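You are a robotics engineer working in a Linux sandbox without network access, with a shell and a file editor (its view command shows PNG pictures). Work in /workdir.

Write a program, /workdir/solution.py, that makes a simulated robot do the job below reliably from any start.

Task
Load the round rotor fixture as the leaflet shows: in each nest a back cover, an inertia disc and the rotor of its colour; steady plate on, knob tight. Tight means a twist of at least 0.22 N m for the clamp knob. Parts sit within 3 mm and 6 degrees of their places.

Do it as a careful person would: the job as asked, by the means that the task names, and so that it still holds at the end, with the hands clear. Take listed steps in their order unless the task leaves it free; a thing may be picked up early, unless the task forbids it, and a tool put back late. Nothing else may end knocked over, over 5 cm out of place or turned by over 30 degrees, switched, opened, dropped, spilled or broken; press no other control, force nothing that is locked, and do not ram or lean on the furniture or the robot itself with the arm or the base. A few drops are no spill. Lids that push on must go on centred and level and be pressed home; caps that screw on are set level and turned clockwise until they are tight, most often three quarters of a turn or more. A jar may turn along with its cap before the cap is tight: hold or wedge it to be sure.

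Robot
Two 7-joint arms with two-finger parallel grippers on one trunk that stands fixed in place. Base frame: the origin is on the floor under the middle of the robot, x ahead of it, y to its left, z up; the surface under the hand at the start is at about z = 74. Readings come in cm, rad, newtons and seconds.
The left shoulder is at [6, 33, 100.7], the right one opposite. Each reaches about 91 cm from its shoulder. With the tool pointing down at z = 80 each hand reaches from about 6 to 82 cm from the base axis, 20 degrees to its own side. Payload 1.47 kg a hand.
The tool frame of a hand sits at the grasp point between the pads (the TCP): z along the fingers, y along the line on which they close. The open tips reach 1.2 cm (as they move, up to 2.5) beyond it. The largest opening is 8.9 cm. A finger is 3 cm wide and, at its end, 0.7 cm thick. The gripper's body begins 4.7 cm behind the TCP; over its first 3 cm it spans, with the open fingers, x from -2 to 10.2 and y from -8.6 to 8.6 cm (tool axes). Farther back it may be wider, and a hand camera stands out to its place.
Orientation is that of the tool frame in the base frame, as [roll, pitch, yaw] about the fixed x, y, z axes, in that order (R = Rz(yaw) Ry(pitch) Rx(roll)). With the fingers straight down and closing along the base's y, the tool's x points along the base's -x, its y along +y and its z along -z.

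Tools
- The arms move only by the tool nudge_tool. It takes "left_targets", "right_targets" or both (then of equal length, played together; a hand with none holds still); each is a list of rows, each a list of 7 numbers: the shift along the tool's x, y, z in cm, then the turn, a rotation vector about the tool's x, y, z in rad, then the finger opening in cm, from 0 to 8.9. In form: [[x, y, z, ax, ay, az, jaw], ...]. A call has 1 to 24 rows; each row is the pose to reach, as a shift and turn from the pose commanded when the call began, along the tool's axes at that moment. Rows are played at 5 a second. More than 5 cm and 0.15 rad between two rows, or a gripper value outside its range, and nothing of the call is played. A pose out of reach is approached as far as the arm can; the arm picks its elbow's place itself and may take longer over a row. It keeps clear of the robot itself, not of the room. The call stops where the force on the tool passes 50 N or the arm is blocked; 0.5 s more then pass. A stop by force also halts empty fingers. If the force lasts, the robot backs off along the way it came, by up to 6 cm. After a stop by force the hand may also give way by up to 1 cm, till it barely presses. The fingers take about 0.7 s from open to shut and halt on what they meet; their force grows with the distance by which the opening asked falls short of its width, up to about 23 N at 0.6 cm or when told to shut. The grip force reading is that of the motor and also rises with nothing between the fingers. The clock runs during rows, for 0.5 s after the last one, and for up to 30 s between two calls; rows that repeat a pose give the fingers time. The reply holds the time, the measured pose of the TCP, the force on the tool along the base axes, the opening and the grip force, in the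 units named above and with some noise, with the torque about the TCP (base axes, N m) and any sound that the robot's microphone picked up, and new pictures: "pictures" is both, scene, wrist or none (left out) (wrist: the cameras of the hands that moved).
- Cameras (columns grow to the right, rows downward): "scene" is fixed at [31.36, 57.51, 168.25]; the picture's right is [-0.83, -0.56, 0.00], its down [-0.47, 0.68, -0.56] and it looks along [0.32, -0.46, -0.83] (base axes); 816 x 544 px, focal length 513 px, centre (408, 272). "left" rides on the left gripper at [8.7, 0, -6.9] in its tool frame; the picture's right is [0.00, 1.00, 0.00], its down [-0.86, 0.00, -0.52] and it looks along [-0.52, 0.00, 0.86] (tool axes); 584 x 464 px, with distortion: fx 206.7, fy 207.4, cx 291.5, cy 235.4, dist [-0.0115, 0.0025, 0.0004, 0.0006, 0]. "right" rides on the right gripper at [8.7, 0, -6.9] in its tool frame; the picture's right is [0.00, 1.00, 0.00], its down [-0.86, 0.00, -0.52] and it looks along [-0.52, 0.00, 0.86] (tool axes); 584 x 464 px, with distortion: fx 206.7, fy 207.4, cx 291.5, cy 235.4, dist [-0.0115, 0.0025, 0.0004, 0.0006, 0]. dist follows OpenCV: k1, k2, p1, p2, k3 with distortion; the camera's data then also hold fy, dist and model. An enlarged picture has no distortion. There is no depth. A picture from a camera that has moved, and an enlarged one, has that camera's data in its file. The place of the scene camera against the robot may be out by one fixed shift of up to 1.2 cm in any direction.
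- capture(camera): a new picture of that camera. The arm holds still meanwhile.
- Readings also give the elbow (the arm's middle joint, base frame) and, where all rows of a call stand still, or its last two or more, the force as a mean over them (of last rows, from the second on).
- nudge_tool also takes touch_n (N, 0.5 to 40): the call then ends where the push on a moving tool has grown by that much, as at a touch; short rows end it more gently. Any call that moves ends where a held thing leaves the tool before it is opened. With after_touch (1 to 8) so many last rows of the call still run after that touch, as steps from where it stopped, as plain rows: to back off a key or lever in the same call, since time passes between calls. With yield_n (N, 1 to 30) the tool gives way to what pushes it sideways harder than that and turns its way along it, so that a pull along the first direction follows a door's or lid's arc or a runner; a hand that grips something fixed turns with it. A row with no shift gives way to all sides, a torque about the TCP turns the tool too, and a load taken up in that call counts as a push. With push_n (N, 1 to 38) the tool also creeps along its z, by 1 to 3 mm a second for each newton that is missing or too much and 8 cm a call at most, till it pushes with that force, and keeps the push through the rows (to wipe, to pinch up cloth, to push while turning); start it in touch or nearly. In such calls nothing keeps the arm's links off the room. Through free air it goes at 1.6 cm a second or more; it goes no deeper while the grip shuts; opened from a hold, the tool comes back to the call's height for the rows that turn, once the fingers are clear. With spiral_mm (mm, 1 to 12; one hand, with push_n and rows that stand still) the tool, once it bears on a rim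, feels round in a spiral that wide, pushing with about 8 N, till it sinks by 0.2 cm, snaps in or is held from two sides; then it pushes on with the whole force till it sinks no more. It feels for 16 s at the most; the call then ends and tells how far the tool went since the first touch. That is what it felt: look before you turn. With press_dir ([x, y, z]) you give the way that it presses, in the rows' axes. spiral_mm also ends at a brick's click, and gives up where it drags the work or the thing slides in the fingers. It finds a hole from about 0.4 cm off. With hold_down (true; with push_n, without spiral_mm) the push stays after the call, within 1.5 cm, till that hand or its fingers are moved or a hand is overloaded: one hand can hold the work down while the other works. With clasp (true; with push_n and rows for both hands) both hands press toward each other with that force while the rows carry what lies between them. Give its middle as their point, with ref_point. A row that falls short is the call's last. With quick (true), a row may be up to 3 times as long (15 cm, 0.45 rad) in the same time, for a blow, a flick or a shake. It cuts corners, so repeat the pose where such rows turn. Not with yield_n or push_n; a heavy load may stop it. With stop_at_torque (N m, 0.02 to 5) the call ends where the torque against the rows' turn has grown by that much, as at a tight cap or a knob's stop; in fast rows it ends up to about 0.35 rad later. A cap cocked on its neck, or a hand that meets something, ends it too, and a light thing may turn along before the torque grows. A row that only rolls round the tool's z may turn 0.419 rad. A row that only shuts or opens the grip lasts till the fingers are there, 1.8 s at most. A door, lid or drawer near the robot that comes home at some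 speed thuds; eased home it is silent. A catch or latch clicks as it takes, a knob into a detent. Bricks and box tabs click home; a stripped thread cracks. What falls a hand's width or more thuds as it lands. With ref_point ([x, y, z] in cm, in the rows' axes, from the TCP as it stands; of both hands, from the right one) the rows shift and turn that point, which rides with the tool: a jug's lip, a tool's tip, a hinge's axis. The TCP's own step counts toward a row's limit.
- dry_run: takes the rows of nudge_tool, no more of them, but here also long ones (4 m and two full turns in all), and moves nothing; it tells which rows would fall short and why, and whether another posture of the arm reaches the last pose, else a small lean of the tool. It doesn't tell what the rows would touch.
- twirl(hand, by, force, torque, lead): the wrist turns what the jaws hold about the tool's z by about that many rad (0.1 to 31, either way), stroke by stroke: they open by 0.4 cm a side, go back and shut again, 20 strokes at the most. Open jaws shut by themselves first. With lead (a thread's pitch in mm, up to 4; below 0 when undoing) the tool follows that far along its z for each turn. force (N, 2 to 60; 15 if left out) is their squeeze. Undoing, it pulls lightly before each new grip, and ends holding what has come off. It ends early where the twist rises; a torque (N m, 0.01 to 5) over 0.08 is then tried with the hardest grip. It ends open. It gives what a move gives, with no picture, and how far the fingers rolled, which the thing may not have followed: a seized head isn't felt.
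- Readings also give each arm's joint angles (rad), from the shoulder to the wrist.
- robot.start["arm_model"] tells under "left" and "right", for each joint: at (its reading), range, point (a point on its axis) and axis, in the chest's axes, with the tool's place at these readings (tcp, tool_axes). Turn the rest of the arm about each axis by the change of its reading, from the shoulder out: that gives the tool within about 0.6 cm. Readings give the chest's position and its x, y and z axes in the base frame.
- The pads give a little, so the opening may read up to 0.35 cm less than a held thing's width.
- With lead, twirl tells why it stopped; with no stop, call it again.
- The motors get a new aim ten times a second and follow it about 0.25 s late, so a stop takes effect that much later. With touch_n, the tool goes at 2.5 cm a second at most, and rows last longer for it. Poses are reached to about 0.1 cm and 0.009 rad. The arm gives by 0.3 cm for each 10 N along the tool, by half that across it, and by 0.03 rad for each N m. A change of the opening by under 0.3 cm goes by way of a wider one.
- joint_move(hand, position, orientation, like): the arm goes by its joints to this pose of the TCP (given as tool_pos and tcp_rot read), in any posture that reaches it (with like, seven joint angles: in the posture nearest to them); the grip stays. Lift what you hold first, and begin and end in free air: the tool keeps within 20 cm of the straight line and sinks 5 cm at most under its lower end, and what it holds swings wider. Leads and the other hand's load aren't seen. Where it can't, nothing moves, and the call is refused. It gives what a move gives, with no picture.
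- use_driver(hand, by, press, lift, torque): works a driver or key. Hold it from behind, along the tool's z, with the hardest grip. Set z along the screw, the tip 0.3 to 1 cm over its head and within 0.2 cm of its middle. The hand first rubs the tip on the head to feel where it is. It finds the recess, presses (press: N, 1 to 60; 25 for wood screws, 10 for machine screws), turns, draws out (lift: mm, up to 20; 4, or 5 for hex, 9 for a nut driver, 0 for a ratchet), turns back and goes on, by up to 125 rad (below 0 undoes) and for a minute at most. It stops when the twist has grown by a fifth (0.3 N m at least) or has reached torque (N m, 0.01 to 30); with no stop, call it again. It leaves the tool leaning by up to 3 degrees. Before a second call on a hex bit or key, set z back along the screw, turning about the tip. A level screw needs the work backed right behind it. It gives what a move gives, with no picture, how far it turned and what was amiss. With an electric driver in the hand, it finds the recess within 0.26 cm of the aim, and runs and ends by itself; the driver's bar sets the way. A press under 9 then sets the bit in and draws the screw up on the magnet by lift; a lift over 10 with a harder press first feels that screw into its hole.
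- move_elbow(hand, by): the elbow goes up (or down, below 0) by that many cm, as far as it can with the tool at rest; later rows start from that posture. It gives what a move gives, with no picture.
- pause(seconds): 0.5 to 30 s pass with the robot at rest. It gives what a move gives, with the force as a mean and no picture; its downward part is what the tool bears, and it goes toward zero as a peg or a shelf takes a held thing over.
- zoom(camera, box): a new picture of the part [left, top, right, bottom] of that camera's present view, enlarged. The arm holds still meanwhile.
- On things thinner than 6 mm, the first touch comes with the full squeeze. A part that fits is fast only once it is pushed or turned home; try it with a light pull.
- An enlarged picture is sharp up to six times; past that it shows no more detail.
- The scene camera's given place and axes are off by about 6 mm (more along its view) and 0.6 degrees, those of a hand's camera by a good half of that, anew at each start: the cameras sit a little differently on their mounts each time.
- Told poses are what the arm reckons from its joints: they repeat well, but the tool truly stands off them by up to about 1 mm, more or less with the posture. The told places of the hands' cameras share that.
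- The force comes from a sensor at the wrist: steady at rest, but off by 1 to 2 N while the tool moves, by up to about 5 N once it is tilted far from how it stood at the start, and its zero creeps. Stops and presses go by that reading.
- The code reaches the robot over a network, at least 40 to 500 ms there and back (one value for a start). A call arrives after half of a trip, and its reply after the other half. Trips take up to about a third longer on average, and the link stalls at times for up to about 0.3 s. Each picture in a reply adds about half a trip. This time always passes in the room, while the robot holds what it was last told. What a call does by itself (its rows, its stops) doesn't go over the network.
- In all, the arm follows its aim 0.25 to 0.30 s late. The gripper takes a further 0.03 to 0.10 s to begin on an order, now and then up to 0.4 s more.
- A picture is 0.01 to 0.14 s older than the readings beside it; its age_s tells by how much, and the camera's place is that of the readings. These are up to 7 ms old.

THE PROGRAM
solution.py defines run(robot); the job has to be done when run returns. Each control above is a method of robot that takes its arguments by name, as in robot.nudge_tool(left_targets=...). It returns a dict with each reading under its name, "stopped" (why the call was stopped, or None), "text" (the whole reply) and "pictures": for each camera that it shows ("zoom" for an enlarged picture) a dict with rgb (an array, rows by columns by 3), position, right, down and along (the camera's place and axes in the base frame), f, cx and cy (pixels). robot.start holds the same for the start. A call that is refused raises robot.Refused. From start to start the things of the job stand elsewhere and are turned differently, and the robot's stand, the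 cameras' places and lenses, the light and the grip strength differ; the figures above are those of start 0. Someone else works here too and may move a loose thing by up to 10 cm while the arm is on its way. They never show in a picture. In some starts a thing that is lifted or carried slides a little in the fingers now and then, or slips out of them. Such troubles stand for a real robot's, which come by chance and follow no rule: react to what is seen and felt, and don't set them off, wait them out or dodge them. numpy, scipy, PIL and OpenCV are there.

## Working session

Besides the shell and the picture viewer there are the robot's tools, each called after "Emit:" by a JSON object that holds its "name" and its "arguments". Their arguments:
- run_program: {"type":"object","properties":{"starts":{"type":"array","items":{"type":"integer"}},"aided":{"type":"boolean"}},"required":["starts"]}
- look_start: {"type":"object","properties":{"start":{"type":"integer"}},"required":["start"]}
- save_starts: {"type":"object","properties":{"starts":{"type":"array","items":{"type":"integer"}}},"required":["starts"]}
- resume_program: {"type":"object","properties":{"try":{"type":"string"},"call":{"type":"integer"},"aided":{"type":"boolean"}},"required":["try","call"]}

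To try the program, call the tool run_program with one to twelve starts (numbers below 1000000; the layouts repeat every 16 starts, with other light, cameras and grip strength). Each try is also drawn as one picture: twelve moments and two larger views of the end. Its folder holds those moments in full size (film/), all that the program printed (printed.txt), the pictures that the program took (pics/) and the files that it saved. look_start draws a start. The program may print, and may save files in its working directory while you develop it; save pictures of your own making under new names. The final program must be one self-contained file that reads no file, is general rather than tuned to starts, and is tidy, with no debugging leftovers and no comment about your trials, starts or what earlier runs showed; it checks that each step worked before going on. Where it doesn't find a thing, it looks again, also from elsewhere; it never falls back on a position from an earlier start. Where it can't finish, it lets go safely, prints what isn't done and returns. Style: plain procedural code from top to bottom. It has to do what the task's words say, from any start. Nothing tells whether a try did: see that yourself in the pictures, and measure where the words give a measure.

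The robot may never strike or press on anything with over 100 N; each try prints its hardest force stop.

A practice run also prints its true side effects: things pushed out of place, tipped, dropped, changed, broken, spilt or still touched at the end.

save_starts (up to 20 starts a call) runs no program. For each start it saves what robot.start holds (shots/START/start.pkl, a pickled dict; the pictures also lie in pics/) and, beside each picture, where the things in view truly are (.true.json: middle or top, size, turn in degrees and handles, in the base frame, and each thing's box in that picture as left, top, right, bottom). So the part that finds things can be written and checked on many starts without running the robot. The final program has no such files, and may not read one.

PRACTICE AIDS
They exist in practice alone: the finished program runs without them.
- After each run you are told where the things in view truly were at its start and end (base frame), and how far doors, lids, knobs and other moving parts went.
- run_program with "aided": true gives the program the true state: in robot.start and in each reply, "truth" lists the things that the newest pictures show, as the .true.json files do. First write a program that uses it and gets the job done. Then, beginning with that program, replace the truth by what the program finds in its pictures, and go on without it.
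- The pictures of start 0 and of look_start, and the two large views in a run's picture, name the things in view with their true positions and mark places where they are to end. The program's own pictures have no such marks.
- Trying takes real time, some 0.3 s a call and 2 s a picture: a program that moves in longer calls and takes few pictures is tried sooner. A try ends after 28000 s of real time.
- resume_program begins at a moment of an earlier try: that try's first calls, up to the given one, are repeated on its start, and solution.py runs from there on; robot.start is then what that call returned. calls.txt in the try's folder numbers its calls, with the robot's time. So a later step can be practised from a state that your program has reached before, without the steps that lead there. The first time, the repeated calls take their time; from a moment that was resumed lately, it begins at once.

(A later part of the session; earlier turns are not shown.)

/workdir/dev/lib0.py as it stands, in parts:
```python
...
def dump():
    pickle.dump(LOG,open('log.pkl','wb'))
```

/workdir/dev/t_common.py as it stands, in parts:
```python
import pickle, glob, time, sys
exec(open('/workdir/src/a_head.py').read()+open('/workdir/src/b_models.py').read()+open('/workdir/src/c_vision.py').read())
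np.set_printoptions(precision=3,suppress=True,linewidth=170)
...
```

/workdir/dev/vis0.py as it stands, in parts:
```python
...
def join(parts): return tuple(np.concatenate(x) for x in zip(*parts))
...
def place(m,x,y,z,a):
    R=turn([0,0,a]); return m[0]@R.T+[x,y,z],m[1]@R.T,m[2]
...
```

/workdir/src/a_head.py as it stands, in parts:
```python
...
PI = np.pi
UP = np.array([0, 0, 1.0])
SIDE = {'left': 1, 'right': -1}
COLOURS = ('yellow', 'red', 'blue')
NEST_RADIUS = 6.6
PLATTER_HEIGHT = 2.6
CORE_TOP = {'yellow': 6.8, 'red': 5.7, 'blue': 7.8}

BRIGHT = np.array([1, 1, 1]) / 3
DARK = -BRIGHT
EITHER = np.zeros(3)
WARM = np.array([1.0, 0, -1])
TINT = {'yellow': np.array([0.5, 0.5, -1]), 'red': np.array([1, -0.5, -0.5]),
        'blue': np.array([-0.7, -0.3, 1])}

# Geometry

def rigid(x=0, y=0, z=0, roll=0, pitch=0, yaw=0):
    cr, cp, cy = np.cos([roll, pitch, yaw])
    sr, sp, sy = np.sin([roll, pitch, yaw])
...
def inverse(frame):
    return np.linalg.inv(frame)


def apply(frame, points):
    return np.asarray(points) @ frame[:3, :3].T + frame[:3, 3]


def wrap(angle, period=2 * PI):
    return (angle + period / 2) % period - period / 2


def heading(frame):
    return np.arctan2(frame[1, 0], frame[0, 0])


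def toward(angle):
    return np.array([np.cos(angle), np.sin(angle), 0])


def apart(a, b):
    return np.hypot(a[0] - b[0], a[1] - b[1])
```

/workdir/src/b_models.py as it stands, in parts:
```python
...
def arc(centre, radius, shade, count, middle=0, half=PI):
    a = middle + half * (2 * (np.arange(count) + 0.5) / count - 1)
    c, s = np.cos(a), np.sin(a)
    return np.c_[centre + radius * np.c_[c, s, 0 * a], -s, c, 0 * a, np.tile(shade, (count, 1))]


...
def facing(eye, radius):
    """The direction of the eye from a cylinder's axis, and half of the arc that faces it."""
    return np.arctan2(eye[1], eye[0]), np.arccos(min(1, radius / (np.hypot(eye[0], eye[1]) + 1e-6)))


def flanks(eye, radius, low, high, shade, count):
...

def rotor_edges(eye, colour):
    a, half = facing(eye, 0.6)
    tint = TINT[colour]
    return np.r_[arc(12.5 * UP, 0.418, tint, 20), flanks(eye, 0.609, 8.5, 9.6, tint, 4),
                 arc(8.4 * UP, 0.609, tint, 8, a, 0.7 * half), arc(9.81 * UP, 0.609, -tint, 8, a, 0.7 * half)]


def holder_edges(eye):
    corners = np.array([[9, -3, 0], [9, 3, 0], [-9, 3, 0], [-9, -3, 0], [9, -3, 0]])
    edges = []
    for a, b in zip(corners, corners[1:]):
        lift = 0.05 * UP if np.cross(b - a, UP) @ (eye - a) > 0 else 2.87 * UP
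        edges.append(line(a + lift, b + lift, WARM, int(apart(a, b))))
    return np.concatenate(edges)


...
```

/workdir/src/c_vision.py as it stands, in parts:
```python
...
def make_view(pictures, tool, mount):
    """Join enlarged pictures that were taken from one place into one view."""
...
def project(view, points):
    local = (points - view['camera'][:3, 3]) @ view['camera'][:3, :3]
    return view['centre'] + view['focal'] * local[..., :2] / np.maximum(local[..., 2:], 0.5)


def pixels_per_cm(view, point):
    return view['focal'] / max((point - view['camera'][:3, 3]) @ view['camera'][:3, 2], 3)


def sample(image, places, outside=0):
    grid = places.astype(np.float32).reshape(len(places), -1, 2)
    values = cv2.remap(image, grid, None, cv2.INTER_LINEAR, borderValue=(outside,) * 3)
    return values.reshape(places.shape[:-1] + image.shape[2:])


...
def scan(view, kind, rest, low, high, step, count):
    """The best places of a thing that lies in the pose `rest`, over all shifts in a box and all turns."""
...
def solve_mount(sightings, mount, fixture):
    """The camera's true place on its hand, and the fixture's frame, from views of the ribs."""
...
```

View /tmp/a.png

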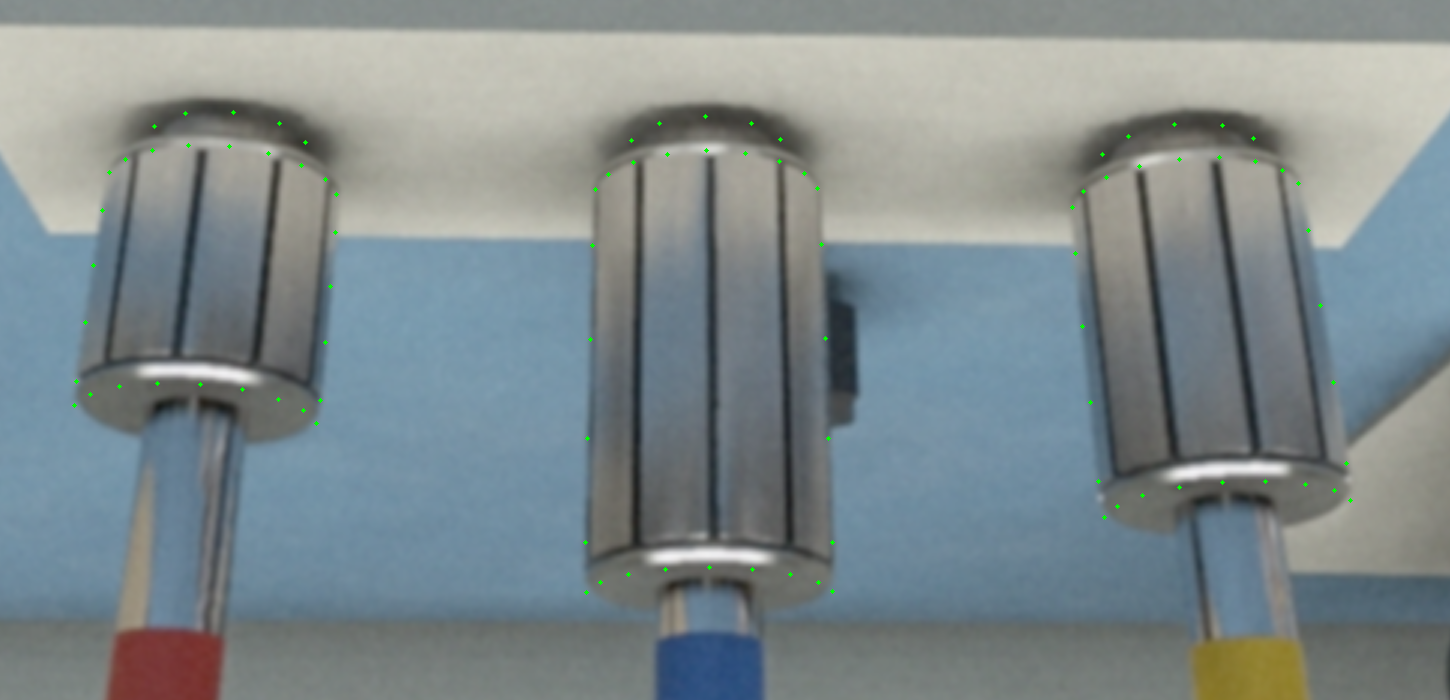

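```bash
cd /workdir; python3 - <<'EOF'
s=open('src/b_models.py').read()
a=s.index('def rotor_edges'); b=s.index('def holder_edges')
s=s[:a]+'''def rotor_edges(eye, colour):
    a, half = facing(eye, 0.6)
    tint = TINT[colour]
    return np.r_[arc(12.5 * UP, 0.418, tint, 20), flanks(eye, 0.609, 8.5, 9.6, tint, 4),
                 arc(8.4 * UP, 0.609, tint, 8, a, 0.7 * half), arc(9.81 * UP, 0.609, -tint, 8, a, 0.7 * half),
                 flanks(eye, 1.42, 3, CORE_TOP[colour] - 0.4, EITHER, 6),
                 arc(2.93 * UP, 1.42, EITHER, 10, a, 0.7 * facing(eye, 1.42)[1])]


'''+s[b:]
s=s.rstrip('\n')+'''


# The room that things and hands take up: convex solids, each given by points on its surface.

def block(x0, x1, y0, y1, z0, z1):
    axes = [np.linspace(a, b, int(np.ceil(abs(b - a))) + 1) for a, b in ((x0, x1), (y0, y1), (z0, z1))]
    points = np.stack(np.meshgrid(*axes), axis=-1).reshape(-1, 3)
    return points[((points == points.min(0)) | (points == points.max(0))).any(1)]


def drum(radius, low, high):
    rim = arc(0 * UP, radius, EITHER, max(10, int(7 * radius)))[:, :3]
    return np.concatenate([rim + z * UP for z in np.linspace(low, high, int(high - low) + 2)])


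def solids_of(kind):
    if kind in COLOURS:
        return [drum(0.6, 0, 12.5), drum(1.43, 2.4, CORE_TOP[kind])]
    if kind == 'plate':
        arm = [block(1, 6, -0.75, 0.75, 0, 0.75), drum(1.4, 0, 0.75) + [NEST_RADIUS, 0, 0]]
        return [drum(1.65, 0, 2.2)] + [apply(rigid(yaw=k * 2 * PI / 3), s) for k in range(3) for s in arm]
    if kind == 'fixture':
        ribs = [apply(rigid(yaw=k * 2 * PI / 3) @ rigid(NEST_RADIUS) @ rigid(yaw=side * PI / 2),
                      block(2.93, 3.43, -2, 2, 0, 0.5)) for k in range(3) for side in range(4)]
        return ribs + [block(-11.5, 11.5, -11.5, 11.5, -PLATTER_HEIGHT, -1.6), drum(10.9, -1.6, 0),
                       drum(1, 0, POST_SHOULDER), drum(0.5, POST_SHOULDER, STUD_TOP)]
    return {'cover': [block(-2.85, 2.85, -2.85, 2.85, 0, 1.8)], 'disc': [drum(2.1, 0, 1.4)],
            'knob': [drum(1.9, 0, 2.4)], 'holder': [block(-9, 9, -3, 3, 0, 2.9)]}[kind]


def solids_at(kind, frame):
    return [apply(frame, solid) for solid in solids_of(kind)]


def tip_depth(gap):
    """How far the fingertips reach beyond the TCP."""
    return np.sqrt(5.5 ** 2 - (gap / 2 - 0.904) ** 2) - 2.944


def gripper_solids(gap):
    half, tip = gap / 2, tip_depth(gap)
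    knuckle = 5.4 + 0.72 * half
    finger = [block(-1.6, 1.6, half, half + 0.7, tip - 1.2, tip),
              block(-1.6, 1.6, half, half + 1.3, tip - 4.5, tip - 1.2),
              block(-1.6, 1.6, half + 0.7, half + 2.5, -4.4, tip - 3),
              block(-1.6, 1.6, half + 0.7, (half + 2.5 + knuckle) / 2, -4.4, -2.5),
              block(-1.6, 1.6, 2, knuckle, -8, -4)]
    body = [block(-2, 2, -5.1, 5.1, -6, -4.4), block(-3.75, 3.75, -5.1, 5.1, -16, -6),
            block(-5.6, -3.75, -1.6, 1.6, -11.9, -8.2), block(3.75, 10.9, -1.8, 1.8, -10, -6.3)]
    return finger + [solid * [1, -1, 1] for solid in finger] + body

'''
open('src/b_models.py','w').write(s)
s=open('src/a_head.py').read()
s=s.replace("PLATTER_HEIGHT = 2.6\n","PLATTER_HEIGHT = 2.6\nPOST_SHOULDER = 9.9\nSTUD_TOP = 13.85\n").replace("{'yellow': 6.8, 'red': 5.7, 'blue': 7.8}","{'yellow': 6.8, 'red': 5.8, 'blue': 7.8}")
s=s.replace("BRIGHT = np.array","""# For each kind of part: how many there are, its height, the width at which it is gripped, how far
# above its underside the fingertips end, and how far behind their middle its axis stays.
PARTS = {'cover': (3, 1.8, 5.7, 0.62, 0.45), 'disc': (3, 1.4, 4.2, 0.55, 0.45), 'plate': (1, 2.2, 3.3, 0.95, 0),
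         'knob': (1, 2.4, 3.5, 0.5, 0), **{colour: (1, 12.5, 1.2, 8.3, 0) for colour in COLOURS}}
COUNT, HEIGHT, WIDTH, GRIP_HEIGHT, INSET = ({kind: row[k] for kind, row in PARTS.items()} for k in range(5))

BRIGHT = np.array""")
s=s.replace("""

# Geometry
""","""
readings = {}
hands = {'left': {}, 'right': {}}
things = []
room = {}


# Geometry
""")
open('src/a_head.py','w').write(s)
EOF
cat > src/d_space.py <<'EOF'

# Where the hands can go

CELL = 0.25
MAP_CORNER = np.array([10, -80])
MAP_SHAPE = (400, 640)


def cells(points):
    return ((points[..., :2] - MAP_CORNER) / CELL).round().astype(int).clip(0, np.array(MAP_SHAPE) - 1)


def widened(heights, margin):
    size = 2 * round(margin / CELL) + 1
    return cv2.dilate(heights, cv2.getStructuringElement(cv2.MORPH_ELLIPSE, (size, size)))


def height_map(without=None):
    """The height of whatever stands on each spot of the table."""
    solids = solids_at('fixture', room['fixture'])
    for thing in things:
        if thing is not without:
            solids += solids_at(thing['kind'], thing['frame'])
    heights = np.full(MAP_SHAPE, room['table'], np.float32)
    for solid in sorted(solids, key=lambda s: s[:, 2].max()):
        hull = cv2.convexHull(cells(solid)[:, ::-1].astype(np.int32))
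        cv2.fillConvexPoly(heights, hull, float(solid[:, 2].max()))
    return np.maximum(heights, room['backdrop'])


def clearance(heights, points):
    index = cells(points)
    return (points[..., 2] - heights[index[..., 0], index[..., 1]]).min()


def shoulder(hand):
    return np.array([6, 33 * SIDE[hand], 0]) + readings['chest position']


def bearing(hand, point):
    away = point[:2] - shoulder(hand)[:2]
    return np.arctan2(away[1], away[0])


def hand_pose(hand, tool):
    """The pose that gives a tool frame, with the wrist rolled as little as it can be."""
    ahead = bearing(hand, tool[:3, 3])
    return np.r_[tool[:3, 3], PI + wrap(np.arctan2(tool[2, 1], tool[2, 2]) - PI), -np.arcsin(tool[2, 0]),
                 ahead + wrap(heading(tool) - ahead)]


def upright(x, y, z, yaw, tilt=0):
    return np.array([x, y, z, PI, -tilt, yaw])


def raised(pose, by):
    return pose + [0, 0, by, 0, 0, 0]


def spare_reach(hand, pose):
    """How much farther the arm could stretch; below 0 for a pose that it cannot or should not take."""
    axis = rigid(*pose)[:3, 2]
    arm = pose[:3] - 24.7 * axis - shoulder(hand)
    along = arm @ axis
    length = np.hypot(along, np.linalg.norm(arm - along * axis) - 7.6)
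    roll = abs(pose[5] - bearing(hand, pose))
    return min(64.2 - length, length - 22, 20 * (2.78 - roll), pose[1] * SIDE[hand] + 22, pose[0] - 26)


def headroom(hand, pose, wanted):
    """How much of a wanted lift stays within reach."""
    while wanted > 0 and spare_reach(hand, raised(pose, wanted)) < 0:
        wanted -= 0.5
    return max(wanted, 0)


def between(start, end, step, turn):
    count = max(np.linalg.norm((end - start)[:3]) / step, np.linalg.norm((end - start)[3:]) / turn, 1)
    return np.linspace(start, end, int(np.ceil(count - 1e-6)) + 1)[1:]


def route(hand, goal):
    """Waypoints of a short and low way to a pose, or None where none is free."""
    state = hands[hand]
    start = state['aim']
    body = gripper_solids(state['gap'])
    if state['load']:
        body += solids_at(state['load']['kind'], state['load']['frame'])
    body = np.concatenate(body)
    heights = widened(height_map(), 1)
    detours = [None] + [(x, y, share) for x in range(34, 78, 7) for y in range(-42, 43, 7) for share in (0.1, 0.5, 0.9)]
    ways = []
    for level in max(start[2], goal[2]) + np.array([0, 1.5, 3, 5, 8, 11, 14, 18, 24]):
        first, last = (raised(pose, headroom(hand, pose, level - pose[2])) for pose in (start, goal))
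        for detour in detours:
            way = [first, last]
            if detour:
                way.insert(1, np.r_[detour[:2], level, (first + detour[2] * (last - first))[3:]])
            length = sum(apart(a, b) for a, b in zip(way, way[1:]))
            ways.append((length + 2 * level + 3 * len(way), way))
    for _, way in sorted(ways, key=lambda w: w[0]):
        poses = np.concatenate([between(a, b, 1, 0.1) for a, b in zip(way, way[1:])])
        poses = np.concatenate([poses[k::8] for k in (0, 4, 2, 6, 1, 3, 5, 7)])
        if all(spare_reach(hand, pose) > -0.3 and clearance(heights, apply(rigid(*pose), body)) > 1 for pose in poses):
            return way + [goal]
    return None

EOF
cat > src/e_motion.py <<'EOF'

# Moving and looking

def note(reply):
    readings.update(reply)
    for hand, state in hands.items():
        state['gap'] = readings[hand + '_finger_gap']
    return reply['stopped']


def measured(hand):
    pose = np.r_[readings[hand + '_tool_pos'], readings[hand + '_tcp_rot']]
    yaw = bearing(hand, pose) + SIDE[hand] * readings[hand + '_joint angles'][6]
    pose[3], pose[5] = PI + wrap(pose[3] - PI), yaw + wrap(pose[5] - yaw)
    return pose


def move(robot, hand, waypoints, step=4, turn=0.14, **options):
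    """Go through poses along straight lines. True if the hand got to the last one."""
    state = hands[hand]
    corners = [state['aim']] + list(waypoints)
    poses = np.concatenate([between(a, b, step, turn) for a, b in zip(corners, corners[1:])])
    for first in range(0, len(poses), 24):
        batch = poses[first:first + 24]
        shifts = [inverse(rigid(*state['aim'])) @ rigid(*pose) for pose in batch]
        rows = [np.r_[s[:3, 3], Rotation.from_matrix(s[:3, :3]).as_rotvec(), state['jaw']].tolist() for s in shifts]
        stopped = note(robot.nudge_tool(**{hand + '_targets': rows}, **options))
        miss = measured(hand) - batch[-1]
        if stopped or np.linalg.norm(miss[:3]) > 0.6 or np.linalg.norm(miss[3:]) > 0.05:
            if 'touch_n' not in options or 'as much as' not in (stopped or ''): say('STOP', hand, stopped, batch[-1], miss)  #DBG
            state['aim'] = measured(hand)
            return False
        state['aim'] = batch[-1] + 0.3 * miss
    return True


def set_jaws(robot, hand, opening):
    hands[hand]['jaw'] = float(min(opening, 8.9))
    move(robot, hand, [hands[hand]['aim']] * 2)


def lift(robot, hand, by, step=2):
    aim = hands[hand]['aim']
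    return move(robot, hand, [raised(aim, headroom(hand, aim, by))], step)


def travel(robot, hand, goal):
    """Go to a pose along a free way, with the other hand parked. True if the hand got there."""
    other = 'right' if hand == 'left' else 'left'
    if hands[other]['aim'][1] * SIDE[other] < 30 or hands[other]['aim'][2] < 100:
        park(robot, other)
    return go(robot, hand, goal)


def go(robot, hand, goal):
    way = route(hand, goal)
    say('go', hand, goal, 'via', *([w[:3].round(0) for w in way[:-1]] if way else ['NO ROUTE']))  #DBG
    return way is not None and move(robot, hand, way, 2.5 if hands[hand]['load'] else 4)


def park(robot, hand):
    for _ in range(3):
        if go(robot, hand, upright(34, 44 * SIDE[hand], 106, 0)):
            return
        lift(robot, hand, 4)
    raise RuntimeError(f'the {hand} hand finds no way out')


def look(robot, hand, points, margin=0, zoom=None):
    """A view of some points from the hand's camera, as large as fits into one picture or at a given zoom."""
    note(robot.pause(seconds=0.5))
    state = hands[hand]
    tool = rigid(*measured(hand))
    lens = state['lens']
    plain = {'camera': tool @ state['mount'], 'focal': lens['f'], 'centre': np.array([lens['cx'], lens['cy']])}
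    size = np.array(lens['rgb'].shape[1::-1])
    places = project(plain, points)
    border = margin * pixels_per_cm(plain, points.mean(0))
    low, high = (places.min(0) - border).clip(0, size - 20), (places.max(0) + border).clip(20, size)
    tile = size / (zoom or min(6, (size / (high - low)).min()))
    count = np.ceil((high - low) / tile - 1e-6).astype(int)
    pictures = []
    for index in np.ndindex(*count):
        middle = ((low + high) / 2 + 0.97 * tile * (np.array(index) - (count - 1) / 2)).clip(tile / 2, size - tile / 2)
        box = np.r_[middle - tile / 2, middle + tile / 2].round().astype(int).tolist()
        pictures.append(robot.zoom(camera=hand, box=box)['pictures']['zoom'])
    view = make_view(pictures, tool, state['mount'])
    view['log'] = log_view(hand, pictures, tool)  #DBG
    return hiding(view, [apply(tool, solid) for solid in gripper_solids(state['gap'])])


def hiding(view, solids, level=0):
    """The view without what lies behind those portions of some solids that are above a level."""
    hidden = view['hidden'].copy()
    for solid in solids:
        depth = (solid - view['camera'][:3, 3]) @ view['camera'][:3, 2]
        points = solid[(solid[:, 2] > level) & (depth > 1)]
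        if len(points) > 2:
            cv2.fillConvexPoly(hidden, cv2.convexHull(project(view, points).round().astype(np.int32)), 1)
    return dict(view, hidden=hidden)


def unobstructed(view, level, without=None, more=()):
    """The view without what the post, known things and further solids hide of a thing at a level."""
    solids = solids_at('fixture', room['fixture'])[-2:] + list(more)
    for thing in things:
        if thing is not without:
            solids += solids_at(thing['kind'], thing['frame'])
    return hiding(view, solids, level)

EOF
cat > src/f_find.py <<'EOF'

# Taking stock

FLAT = (1, 1, 0.02, 1e-3, 1e-3, 0.3)
FREE = (0.5, 0.5, 0.5, 0.1, 0.1, 0.1)
LOOKOUTS = ((49, 32, 118, PI / 2), (42, 14, 118, 2.5), (52, 12, 114, -PI / 2), (55, 20, 105, 0.5))
SURE = 0.55


def lookout(hand, index):
    x, y, z, yaw = LOOKOUTS[index]
    return upright(x, y * SIDE[hand], z, yaw * SIDE[hand], 0.5 if abs(yaw) < 1 else 0)


def work_area(hand):
    near, far = sorted((-16 * SIDE[hand], 60 * SIDE[hand]))
    return np.array([26, near]), np.array([85, far])


def overview(robot, hand):
    low, high = work_area(hand)
    return look(robot, hand, block(low[0], high[0], low[1], high[1], room['table'], room['table']), zoom=3)


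def hue_fits(view, match):
    """False for a rotor whose band has another colour than the one it was taken for."""
    if match['kind'] not in COLOURS:
        return True
    frame = match['frame']
    a, _ = facing(apply(inverse(frame), view['camera'][:3, 3]), 0.6)
    band = np.concatenate([arc(z * UP, 0.6, EITHER, 5, a, 0.5)[:, :3] for z in (8.8, 9.1, 9.4)])
    red, green, blue = np.median(sample(view['image'], project(view, apply(frame, band))[None])[0], axis=0)
    return match['kind'] == ('blue' if blue > red else 'yellow' if green - blue > red - green else 'red')


def refind(view, kind, frame, within, slack=FLAT):
    """The best match of a thing near a frame, lying as it does there; None if there is no good one."""
    rest = rigid(-frame[0, 3], -frame[1, 3]) @ frame
    guesses = scan(view, kind, rest, frame[:2, 3] - within, frame[:2, 3] + within, 0.2 if within < 1.5 else 0.4, 1)
    matches = [fit(view, kind, guess, slack, 0.3) for guess in guesses]
    good = [m for m in matches if m['quality'] > SURE and hue_fits(view, m)]
    return good[0] if good else None


def detect(view, kind, rest, low, high):
    matches = [refind(view, kind, guess, 0.7) for guess in scan(view, kind, rest, low, high, 0.5, 7)]
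    return sorted(filter(None, matches), key=lambda m: -m['quality'])


def find_fixture(robot):
    for index in range(len(LOOKOUTS)):
        for hand in hands:
            if not move(robot, hand, [lookout(hand, index)]):
                continue
            view = overview(robot, hand)
            hands[hand]['overview'] = view
            found = detect(view, 'fixture', rigid(z=room['table'] + PLATTER_HEIGHT), [42, -22], [76, 22])
            move(robot, hand, [lookout(hand, 0)])
            if found:
                room['fixture'] = found[0]['frame']
                return
    raise RuntimeError('the fixture was not found')


def calibrate(robot, hand):
    """Learn how the hand's camera really sits, and where the fixture is, from views all round it."""
    state = hands[hand]
    centre = room['fixture'][:3, 3]
    views = [state['overview']]
    for roll, tilt in ((2, -0.3), (0.7, 0.3), (-0.8, 0.3), (-2.2, 0)):
        yaw = bearing(hand, centre) + roll * SIDE[hand]
        pose = upright(*(centre + (2 - 25 * tilt) * toward(yaw) + 21 * UP), yaw, tilt)
        while spare_reach(hand, pose) < 2:
            pose[:3] -= toward(bearing(hand, pose))
        if travel(robot, hand, pose):
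            views.append(look(robot, hand, drum(10.5, 0, 0) + centre))
    sightings = [(view, refind(view, 'fixture', room['fixture'], 2, (1, 1, 1, 0.03, 0.03, 0.1))) for view in views]
    sightings = [(view, match) for view, match in sightings if match]
    if len(sightings) < 4:
        raise RuntimeError(f'the {hand} camera does not see the nests')
    state['mount'], state['fixture'], error = solve_mount(sightings, state['mount'], room['fixture'])
    say('calibrated', hand, len(sightings), state['mount'][:3, 3], state['fixture'][:3, 3], heading(state['fixture']), error)  #DBG
    if error > 1:
        raise RuntimeError(f'the views of the {hand} camera do not agree')
    state['overview']['camera'] = state['overview']['tool'] @ state['mount']


def map_table(views):
    """Note where the table top is, and how high the leaflet that leans back behind the fixture may be."""
    grid = np.stack(np.meshgrid(*map(np.arange, MAP_SHAPE), indexing='ij'), axis=-1) * CELL + MAP_CORNER
    ground = np.dstack([grid, np.full(MAP_SHAPE, room['table'])])
    table, seen = np.zeros((2,) + MAP_SHAPE, bool)
    for view in views:
        places = project(view, ground)
        in_sight = sample(view['hidden'], places, 1) == 0
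        blueness = np.log(sample(view['image'], places) + 12) @ -WARM
        usual = np.median(blueness[in_sight & (abs(grid[..., 0] - 50) < 20) & (abs(grid[..., 1]) < 50)])
        table |= in_sight & (abs(blueness - usual) < 0.17)
        seen |= in_sight
    table |= (abs(apply(inverse(room['fixture']), ground)[..., :2]) < 12).all(axis=-1)
    table = cv2.medianBlur(table.astype(np.uint8), 5)
    disc = cv2.getStructuringElement(cv2.MORPH_ELLIPSE, (45, 45))
    room['top'] = cv2.morphologyEx(table, cv2.MORPH_CLOSE, disc) > 0
    covered = (widened((~room['top']).astype(np.uint8), 2.5) > table) & (grid[..., 0] > room['fixture'][0, 3])
    depth = np.cumsum(covered & seen, axis=0) * CELL * covered
    room['backdrop'] = (room['table'] + np.minimum(1.4 * depth, 27)).astype(np.float32)


def remember(match):
    """Put a sighting into the list of things, in place of what it shows to be out of date."""
    kind = match['kind']
    same = [t for t in things if t['kind'] == kind]
    near = [t for t in same if apart(t['frame'][:, 3], match['frame'][:, 3]) < 2.5]
    if any(t['home'] for t in near):
        return
    loose = [t for t in same if not t['home']]
    stale = near or loose[:max(0, len(same) + 1 - COUNT.get(kind, 1))]
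    if stale or len(same) < COUNT.get(kind, 1):
        forget(*stale)
        things.append({'kind': kind, 'frame': match['frame'], 'home': False})


def forget(*gone):
    things[:] = [t for t in things if all(t is not g for g in gone)]


def take_stock(view, hand):
    low, high = work_area(hand)
    view = hiding(view, solids_at('fixture', room['fixture']))
    for kind in ('holder', *PARTS):
        rest = rigid(z=room['table'] + (0.6 if kind in COLOURS else 0))
        found = detect(view, kind, rest, low, high)[:COUNT.get(kind, 1)]
        for match in found:
            if apart(match['frame'][:, 3], room['fixture'][:, 3]) > 12:
                remember(match)
                say('  seen', hand, kind, match['frame'][:3, 3], '%.0f' % np.degrees(heading(match['frame'])), 'q %.2f' % match['quality'])  #DBG


def loose_things(kind):
    return [t for t in things if t['kind'] == kind and not t['home']]


def search(robot, kind, first):
    """Look over the table, from one place after another, till a loose part of a kind is known."""
    for index in range(len(LOOKOUTS)):
        for hand in sorted(hands, key=lambda h: h != first):
            if travel(robot, hand, lookout(hand, index)):
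                take_stock(overview(robot, hand), hand)
            if loose_things(kind):
                return
    raise RuntimeError('the part was not found')

EOF
cat > src/g_task.py <<'EOF'

# Planning a grip

def home_frame(fixture, kind, nest):
    if kind in ('plate', 'knob'):
        return fixture @ rigid(z=POST_SHOULDER + (HEIGHT['plate'] if kind == 'knob' else 0))
    height = {'cover': 0, 'disc': 1.3}.get(kind, 0.4)
    return fixture @ rigid(yaw=nest * 2 * PI / 3) @ rigid(NEST_RADIUS, 0, height)


def alike(kind, frame):
    """The frames in which a part looks as it does in this one."""
    period = SYMMETRY.get(kind, (PI / 12,))[0]
    return [frame @ rigid(yaw=k * period) for k in range(round(2 * PI / period))]


def grip_for(kind, tilt):
    """A part's frame in the tool's when it is gripped from above, the fingers leaning by `tilt`."""
    inset = min(INSET[kind] + 2 * np.sin(tilt), 0.9)
    yaw = {'plate': PI / 3, 'knob': PI / 8}.get(kind, 0)
    tool = rigid(*upright(0, 0, GRIP_HEIGHT[kind], yaw, tilt)) @ rigid(inset, 0, -tip_depth(WIDTH[kind]))
    return inverse(tool)


def best_pose(hand, kind, frames, grip, heights, rise):
    """Of the hand's poses that hold a part in one of some frames, the easiest: (cost, pose, frame)."""
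    body = np.concatenate(gripper_solids(WIDTH[kind] + 1.2))
    best = (np.inf, None, None)
    for frame in frames:
        tool = frame @ inverse(grip)
        pose = hand_pose(hand, tool)
        spare = min(spare_reach(hand, pose), spare_reach(hand, raised(pose, rise)))
        if spare > 0:
            tight, roomy = (clearance(h, apply(tool, body)) for h in heights)
            cost = 0.3 * (pose[5] - bearing(hand, pose)) ** 2 + 2 * (roomy < 0) + max(0, 3 - spare) / 2
            if tight > -0.15 and cost < best[0]:
                best = (cost, pose, frame)
    return best


def margins(without=None):
    heights = height_map(without)
    return widened(heights, 0.25), widened(heights, 1.25)


def approach(kind):
    """How far above its place a part is lined up."""
    return {'cover': 1.8, 'disc': 1.8, 'plate': STUD_TOP - POST_SHOULDER + 1.3, 'knob': 3.2}.get(kind, 5.3)


def grips(thing, nest, heights):
    """Each way to take a part up: (cost, hand, tool's frame, grip, whether it can go straight home)."""
    kind = thing['kind']
    ways = []
    for hand in hands:
        homes = alike(kind, home_frame(hands[hand]['fixture'], kind, nest))
        for tilt in (0, 0.18, 0.36):
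            grip = grip_for(kind, tilt)
            cost, pose, _ = best_pose(hand, kind, alike(kind, thing['frame']), grip, heights, 6)
            onward = best_pose(hand, kind, homes, grip, heights, approach(kind) + 0.5)[0]
            if kind == 'knob' and tilt:
                onward = np.inf
            if pose is not None:
                cost += min(onward, 20) + 8 * tilt - 0.05 * pose[1] * SIDE[hand]
                ways.append((cost, hand, pose, grip, onward < np.inf))
    return ways


def resting_place(hand, kind, grip, nest=None):
    """A free spot to put a part down on: one from which it can go straight home, if a nest is given."""
    heights = margins()
    taken = widened(np.where(room['top'], height_map(), 200).astype(np.float32), 2.5)
    outline = np.concatenate(solids_of(kind))
    here = hands[hand]['aim']
    spots = sorted(((x, y) for x in range(34, 70, 3) for y in range(-48, 49, 3)),
                   key=lambda spot: apart(spot, here) + apart(spot, room['fixture'][:, 3]) / 2)
    for spot in spots:
        frames = [f for f in alike(kind, rigid(*spot, room['table'])) if clearance(taken, apply(f, outline)) > -0.1]
        cost, _, frame = best_pose(hand, kind, frames, grip, heights, 6)
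        if cost < 1.5 and (nest is None or any(
                way[4] and way[0] < 6 for way in grips({'kind': kind, 'frame': frame}, nest, heights))):
            return frame
    return None


# Handling a part

def nearest_alike(kind, frame, model):
    """A part's frame, turned about its axis to be like another as far as its shape allows."""
    period = SYMMETRY.get(kind, (1e-6,))[0]
    turn = heading(inverse(frame) @ model)
    return frame @ rigid(yaw=turn - wrap(turn, period))


def holds(hand):
    load = hands[hand]['load']
    return abs(hands[hand]['gap'] - WIDTH[load['kind']]) < 0.45


def let_go(robot, hand):
    """Open the fingers a little and draw the hand up, clear of the part."""
    state = hands[hand]
    kind = state['load']['kind']
    state['load'] = None
    set_jaws(robot, hand, WIDTH[kind] + 1.2)
    lift(robot, hand, HEIGHT[kind] - GRIP_HEIGHT[kind] + 2.5)


def pick(robot, hand, thing, pose, grip):
    """Take a part up. False if it is not where it was seen or does not come along."""
    kind = thing['kind']
    state = hands[hand]
    above = HEIGHT[kind] - GRIP_HEIGHT[kind] + 2.5
    set_jaws(robot, hand, WIDTH[kind] + 1.6)
    if not travel(robot, hand, raised(pose, headroom(hand, pose, above + 1))):
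        return False
    view = look(robot, hand, np.concatenate(solids_at(kind, thing['frame'])), 1.2)
    match = refind(unobstructed(view, thing['frame'][2, 3] + HEIGHT[kind], thing), kind, thing['frame'], 1)
    forget(thing)
    show(view, 'pick ' + kind, [match], thing['frame'])  #DBG
    if not match:
        return False
    pose = hand_pose(hand, nearest_alike(kind, match['frame'], rigid(*pose) @ grip) @ inverse(grip))
    if not (move(robot, hand, [raised(pose, above - 1.5)]) and move(robot, hand, [pose], 0.5, touch_n=6)):
        lift(robot, hand, above)
        return False
    tool = rigid(*measured(hand))
    held = inverse(tool) @ nearest_alike(kind, match['frame'], tool @ grip)
    held[1, 3] = 0
    state['load'] = {'kind': kind, 'frame': held}
    set_jaws(robot, hand, 0)
    say('gripped', kind, hand, 'gap', state['gap'], 'err', (measured(hand) - pose)[:3], readings[hand + '_ft_force'])  #DBG
    if holds(hand) and lift(robot, hand, 4.5 if kind in COLOURS else 3, 1) and holds(hand):
        return True
    let_go(robot, hand)
    return False


def check_load(view, hand):
    """See how the part sits in the fingers now. False if it is not seen there."""
    load = hands[hand]['load']
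    kind = load['kind']
    best = None
    for slide, swing in ((0, 0), (0.4, 0), (0, 0.12), (0, -0.12), (0.8, 0), (0.4, 0.25), (0.4, -0.25), (1.4, 0)):
        pads = rigid(z=tip_depth(WIDTH[kind]) - 0.5)
        guess = view['tool'] @ pads @ rigid(z=slide, pitch=swing) @ inverse(pads) @ load['frame']
        match = fit(view, kind, guess, FREE, 0.3)
        if best is None or match['quality'] > best['quality'] + 0.05:
            best = match
        if best['quality'] > 0.8:
            break
    show(view, 'held ' + kind, [best], view['tool'] @ load['frame'])  #DBG
    if best['quality'] < SURE:
        return False
    load['frame'] = inverse(view['tool']) @ nearest_alike(kind, best['frame'], view['tool'] @ load['frame'])
    return True


def load_points(hand):
    state = hands[hand]
    return np.concatenate(solids_at(state['load']['kind'], rigid(*state['aim']) @ state['load']['frame']))


def set_down(robot, hand, nest=None):
    """Put the held part down on a free spot of the table. True if it got there."""
    state = hands[hand]
    kind = state['load']['kind']
    frame = resting_place(hand, kind, state['load']['frame'], nest)
    if frame is None:
        raise RuntimeError('there is no free spot to put the part on')
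    pose = hand_pose(hand, frame @ inverse(state['load']['frame']))
    arrived = travel(robot, hand, raised(pose, 3)) and holds(hand)
    if arrived:
        move(robot, hand, [raised(pose, -0.5)], 0.25, touch_n=5)
        things.append({'kind': kind, 'frame': frame, 'home': False})
    say('set down', kind, frame[:3, 3], arrived)  #DBG
    let_go(robot, hand)
    return arrived


def seen_home(view, hand, kind, nest):
    """Where the held part is to go, judged by what it goes on as the same view shows it."""
    state = hands[hand]
    fixture = state['fixture']
    carried = solids_at(kind, view['tool'] @ state['load']['frame'])
    home = home_frame(fixture, kind, nest)
    base = next((t for t in things if t['home'] and t['kind'] == ('cover' if kind == 'disc' else 'disc')
                 and apart(t['frame'][:, 3], home[:, 3]) < 1), None)
    if base:
        match = fit(unobstructed(view, base['frame'][2, 3] + HEIGHT[base['kind']] + 0.2, base, carried),
                    base['kind'], base['frame'], FLAT, 0.25)
        show(view, 'base ' + kind, [match], base['frame'])  #DBG
        home[:2, 3] = (match if match['quality'] > 0.4 else base)['frame'][:2, 3]
        return home
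    match = fit(unobstructed(view, fixture[2, 3] + 0.6, None, carried), 'fixture', fixture,
                (0.05, 0.05, 0.02, 1e-3, 1e-3, 0.003), 0.2)
    show(view, 'base ' + kind, [match], fixture)  #DBG
    return home_frame(match['frame'], kind, nest) if match['quality'] > 0.3 else home


def line_up(robot, hand, nest):
    """Bring the held part over its place. Gives the hand's pose with the part home, or None."""
    state = hands[hand]
    load = state['load']
    kind = load['kind']
    heights = margins()
    home = home_frame(state['fixture'], kind, nest)
    _, pose, home = best_pose(hand, kind, alike(kind, home), load['frame'], heights, approach(kind))
    if pose is None or not travel(robot, hand, raised(pose, approach(kind))):
        return None
    for _ in range(3):
        around = drum(4.2, 0, 0) + home[:3, 3]
        view = look(robot, hand, np.r_[load_points(hand), around], 0.6)
        if not (holds(hand) and check_load(view, hand)):
            return None
        goal = seen_home(view, hand, kind, nest)
        goal = min(alike(kind, goal), key=lambda f: abs(heading(inverse(f) @ home)))
        before = pose
        _, pose, _ = best_pose(hand, kind, [goal], load['frame'], heights, approach(kind) - 0.5)
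        say('line up', kind, None if pose is None else pose - before)  #DBG
        if pose is None or not move(robot, hand, [raised(pose, approach(kind))], 1):
            return None
        if np.linalg.norm((pose - before)[:3]) < 0.4 and np.linalg.norm((pose - before)[3:]) < 0.04:
            return pose
    return None


def press(robot, hand, force, spiral=None):
    state = hands[hand]
    options = {'spiral_mm': spiral} if spiral else {}
    down = (rigid(*state['aim'])[:3, :3].T @ -UP).tolist()
    note(robot.nudge_tool(**{hand + '_targets': [[0, 0, 0, 0, 0, 0, state['jaw']]] * 3},
                          push_n=force, press_dir=down, **options))
    state['aim'] = measured(hand)
    say('press', readings['stopped'], readings['text'].split('\n')[-1][:200])  #DBG


def lower(robot, hand, pose, short):
    """Lower the held part to a pose, feeling for the hole if it stops more than `short` above it."""
    kind = hands[hand]['load']['kind']
    for attempt in range(3):
        if attempt:
            press(robot, hand, 8, 3)
            pose = np.r_[hands[hand]['aim'][:2], pose[2:]]
        else:
            move(robot, hand, [raised(pose, approach(kind) - 0.8)], 0.5, touch_n=6)
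        if holds(hand) and measured(hand)[2] > pose[2] + (short if attempt else 0):
            move(robot, hand, [raised(pose, -0.5)], 0.15, touch_n=6)
        say('lower', kind, attempt, (measured(hand) - pose)[:3], readings[hand + '_ft_force'], hands[hand]['gap'])  #DBG
        if not holds(hand):
            return False
        if measured(hand)[2] < pose[2] + short:
            return True
    return False


def screw_on(robot, hand):
    """Turn the knob, which stands on the stud, till it is tight."""
    state = hands[hand]
    axis = state['aim'][:2].copy()
    for _ in range(10):
        stopped = note(robot.twirl(hand=hand, by=10, force=15, torque=0.32, lead=1.25))
        state['aim'], state['jaw'] = measured(hand), state['gap']
        say('twirl', stopped, readings['text'].split('chest axes')[1].split('\n')[1:], state['aim'])  #DBG
        if stopped:
            return 'torque' in stopped
        move(robot, hand, [upright(*axis, state['aim'][2], state['aim'][5])], 0.3)
    return False


def inspect(robot, hand, kind, home):
    """Look at a part that was let go in its place, and list it. True if it sits as it should."""
    view = look(robot, hand, np.concatenate(solids_at(kind, home)), 1)
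    view = unobstructed(view, home[2, 3] + HEIGHT[kind] + 0.2)
    match = max((fit(view, kind, home @ rigid(z=z, yaw=yaw), FREE, 0.3) for z in (0, 0.4)
                 for yaw in ((-0.26, 0, 0.26) if kind == 'knob' else (0,))), key=lambda m: m['quality'])
    show(view, 'placed ' + kind, [match], home)  #DBG
    if match['quality'] < 0.45:
        return False
    off = inverse(home) @ match['frame']
    seated = np.linalg.norm(off[:3, 3]) < 0.28 and off[2, 2] > np.cos(0.06)
    frame = match['frame']
    if seated:
        frame = home @ rigid(off[0, 3], off[1, 3], yaw=heading(off))
    things.append({'kind': kind, 'frame': frame, 'home': seated})
    return seated


def put_home(robot, hand, nest):
    """Fit the held part into its place. True once it is seen to sit there."""
    state = hands[hand]
    kind = state['load']['kind']
    for _ in range(3):
        pose = line_up(robot, hand, nest)
        if pose is None:
            break
        home = rigid(*pose) @ state['load']['frame']
        if lower(robot, hand, pose, 1.3 if kind == 'knob' else 0.22):
            tight = kind != 'knob' or screw_on(robot, hand)
            let_go(robot, hand)
            return inspect(robot, hand, kind, home) and tight
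        lift(robot, hand, pose[2] + approach(kind) - state['aim'][2], 1)
    if holds(hand):
        set_down(robot, hand)
    else:
        let_go(robot, hand)
    return False


def load_part(robot, kind, nest):
    hand = 'left' if kind in ('cover', 'disc') else 'right'
    missing = False
    for _ in range(8):
        if missing or not loose_things(kind):
            search(robot, kind, hand)
        known = len(loose_things(kind))
        ways = [(*way, thing) for thing in loose_things(kind) for way in grips(thing, nest, margins(thing))]
        if not ways:
            raise RuntimeError('no hand can take the part up')
        _, hand, pose, grip, direct, thing = min(ways, key=lambda way: way[0])
        say('=== plan', kind, nest, hand, pose, 'direct', direct, 'cost %.1f' % _)  #DBG
        if pick(robot, hand, thing, pose, grip):
            if not direct:
                set_down(robot, hand, nest)
            elif put_home(robot, hand, nest):
                return
        missing = len(loose_things(kind)) < known
    raise RuntimeError('the part would not go in')


# The job

def get_ready(robot):
    note(robot.start)
    room.update(table=74.0, backdrop=0)
    for hand, state in hands.items():
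        lens = robot.start['pictures'][hand]
        camera = rigid(*lens['position'])
        camera[:3, :3] = Rotation.from_matrix(np.c_[lens['right'], lens['down'], lens['along']]).as_matrix()
        state.update(aim=measured(hand), jaw=8.9, load=None, lens=lens, mount=inverse(rigid(*measured(hand))) @ camera)
    for hand in hands:
        move(robot, hand, [lookout(hand, 0)])
    find_fixture(robot)
    for hand, state in hands.items():
        if 'overview' not in state:
            state['overview'] = overview(robot, hand)
    map_table([state['overview'] for state in hands.values()])
    for hand in ('right', 'left'):
        calibrate(robot, hand)
    room['fixture'] = hands['left']['fixture']
    room['table'] = np.mean([state['fixture'][2, 3] for state in hands.values()]) - PLATTER_HEIGHT
    map_table([state['overview'] for state in hands.values()])
    for hand, state in hands.items():
        take_stock(state['overview'], hand)


def stand_clear(robot):
    for hand in sorted(hands, key=lambda h: hands[h]['aim'][2]):
        if hands[hand]['load']:
            set_down(robot, hand)
        park(robot, hand)


def run(robot):
    steps = [(kind, nest, f'{kind} in the {colour} nest')
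             for kind in ('cover', 'disc') for nest, colour in enumerate(COLOURS)]
    steps += [(colour, nest, f'{colour} rotor') for nest, colour in enumerate(COLOURS)]
    steps += [('plate', 0, 'steady plate'), ('knob', 0, 'clamp knob')]
    try:
        get_ready(robot)
        while steps:
            load_part(robot, *steps[0][:2])
            steps.pop(0)
    except (RuntimeError, robot.Refused) as trouble:
        print(f'Stopped: {trouble}. Not done: ' + ', '.join(step[2] for step in steps) + '.')
    try:
        stand_clear(robot)
    except (RuntimeError, robot.Refused) as trouble:
        print(f'The hands are not clear: {trouble}.')
    if not steps:
        print('The fixture is loaded and the knob is tight.')
EOF
cat > src/z_debug.py <<'EOF'


import pickle, time, traceback
np.set_printoptions(precision=3, suppress=True, linewidth=200)
VIEWS = []
TRACE = open('trace.txt', 'w')
def say(*a):
    print('%.0f' % readings.get('time', 0), *a, file=TRACE, flush=True)
def log_view(hand, pictures, tool):
    import copy
    entry = dict(hand=hand, pics=pictures, tool=tool, mount=hands[hand]['mount'], gap=hands[hand]['gap'], load=copy.deepcopy(hands[hand]['load']),
                 things=copy.deepcopy(things), time=readings['time'], fixture=room.get('fixture'), table=room['table'], shows=[], n=len(VIEWS))
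    VIEWS.append(entry)
    return entry
def show(view, tag, matches, guess):
    for m in matches:
        view['log']['shows'].append((tag, m and m['kind'], m and m['frame'], guess, m and m['quality']))
        if m is None:
            say('  #%d' % view['log']['n'], tag, 'NOT FOUND'); continue
        f = nearest_alike(m['kind'], m['frame'], guess); d = inverse(guess) @ f
        say('  #%d' % view['log']['n'], tag, 'q %.2f' % m['quality'], 'at', f[:3, 3], 'off', d[:3, 3], Rotation.from_matrix(d[:3, :3]).as_rotvec())
plain_run = run
def run(robot):
    try:
        plain_run(robot)
    except Exception:
        traceback.print_exc(); traceback.print_exc(file=TRACE)
    for v in VIEWS:
        for p in v['pics']:
            p['rgb'] = cv2.imencode('.jpg', p['rgb'], [cv2.IMWRITE_JPEG_QUALITY, 97, cv2.IMWRITE_JPEG_SAMPLING_FACTOR, cv2.IMWRITE_JPEG_SAMPLING_FACTOR_444])[1]
    pickle.dump(dict(views=VIEWS, room=room, things=things), open('log.pkl', 'wb'))
    TRACE.close()
    T = open('trace.txt').read().split('\n')
    print(len(VIEWS), 'views;', sum('=== plan' in l for l in T), 'plans;', sum('press' in l for l in T), 'presses;', sum('STOP' in l for l in T), 'stops;', sum('NOT FOUND' in l for l in T), 'not found')
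EOF
cat > dev/build.sh <<'EOF'
#!/bin/bash
cd /workdir
if [ "$1" = final ]; then cat src/[a-y]_*.py | grep -v '#DBG' > solution.py; else cat src/[a-z]_*.py > solution.py; fi
python3 -c "import ast;ast.parse(open('solution.py').read())" && wc -l solution.py
EOF
chmod +x dev/build.sh; dev/build.sh; df -h /workdir | tail -1; du -sh runs
```

```text
1173 solution.py
/dev/vda        252G  2.1G   80G   3% /
663M	runs
```

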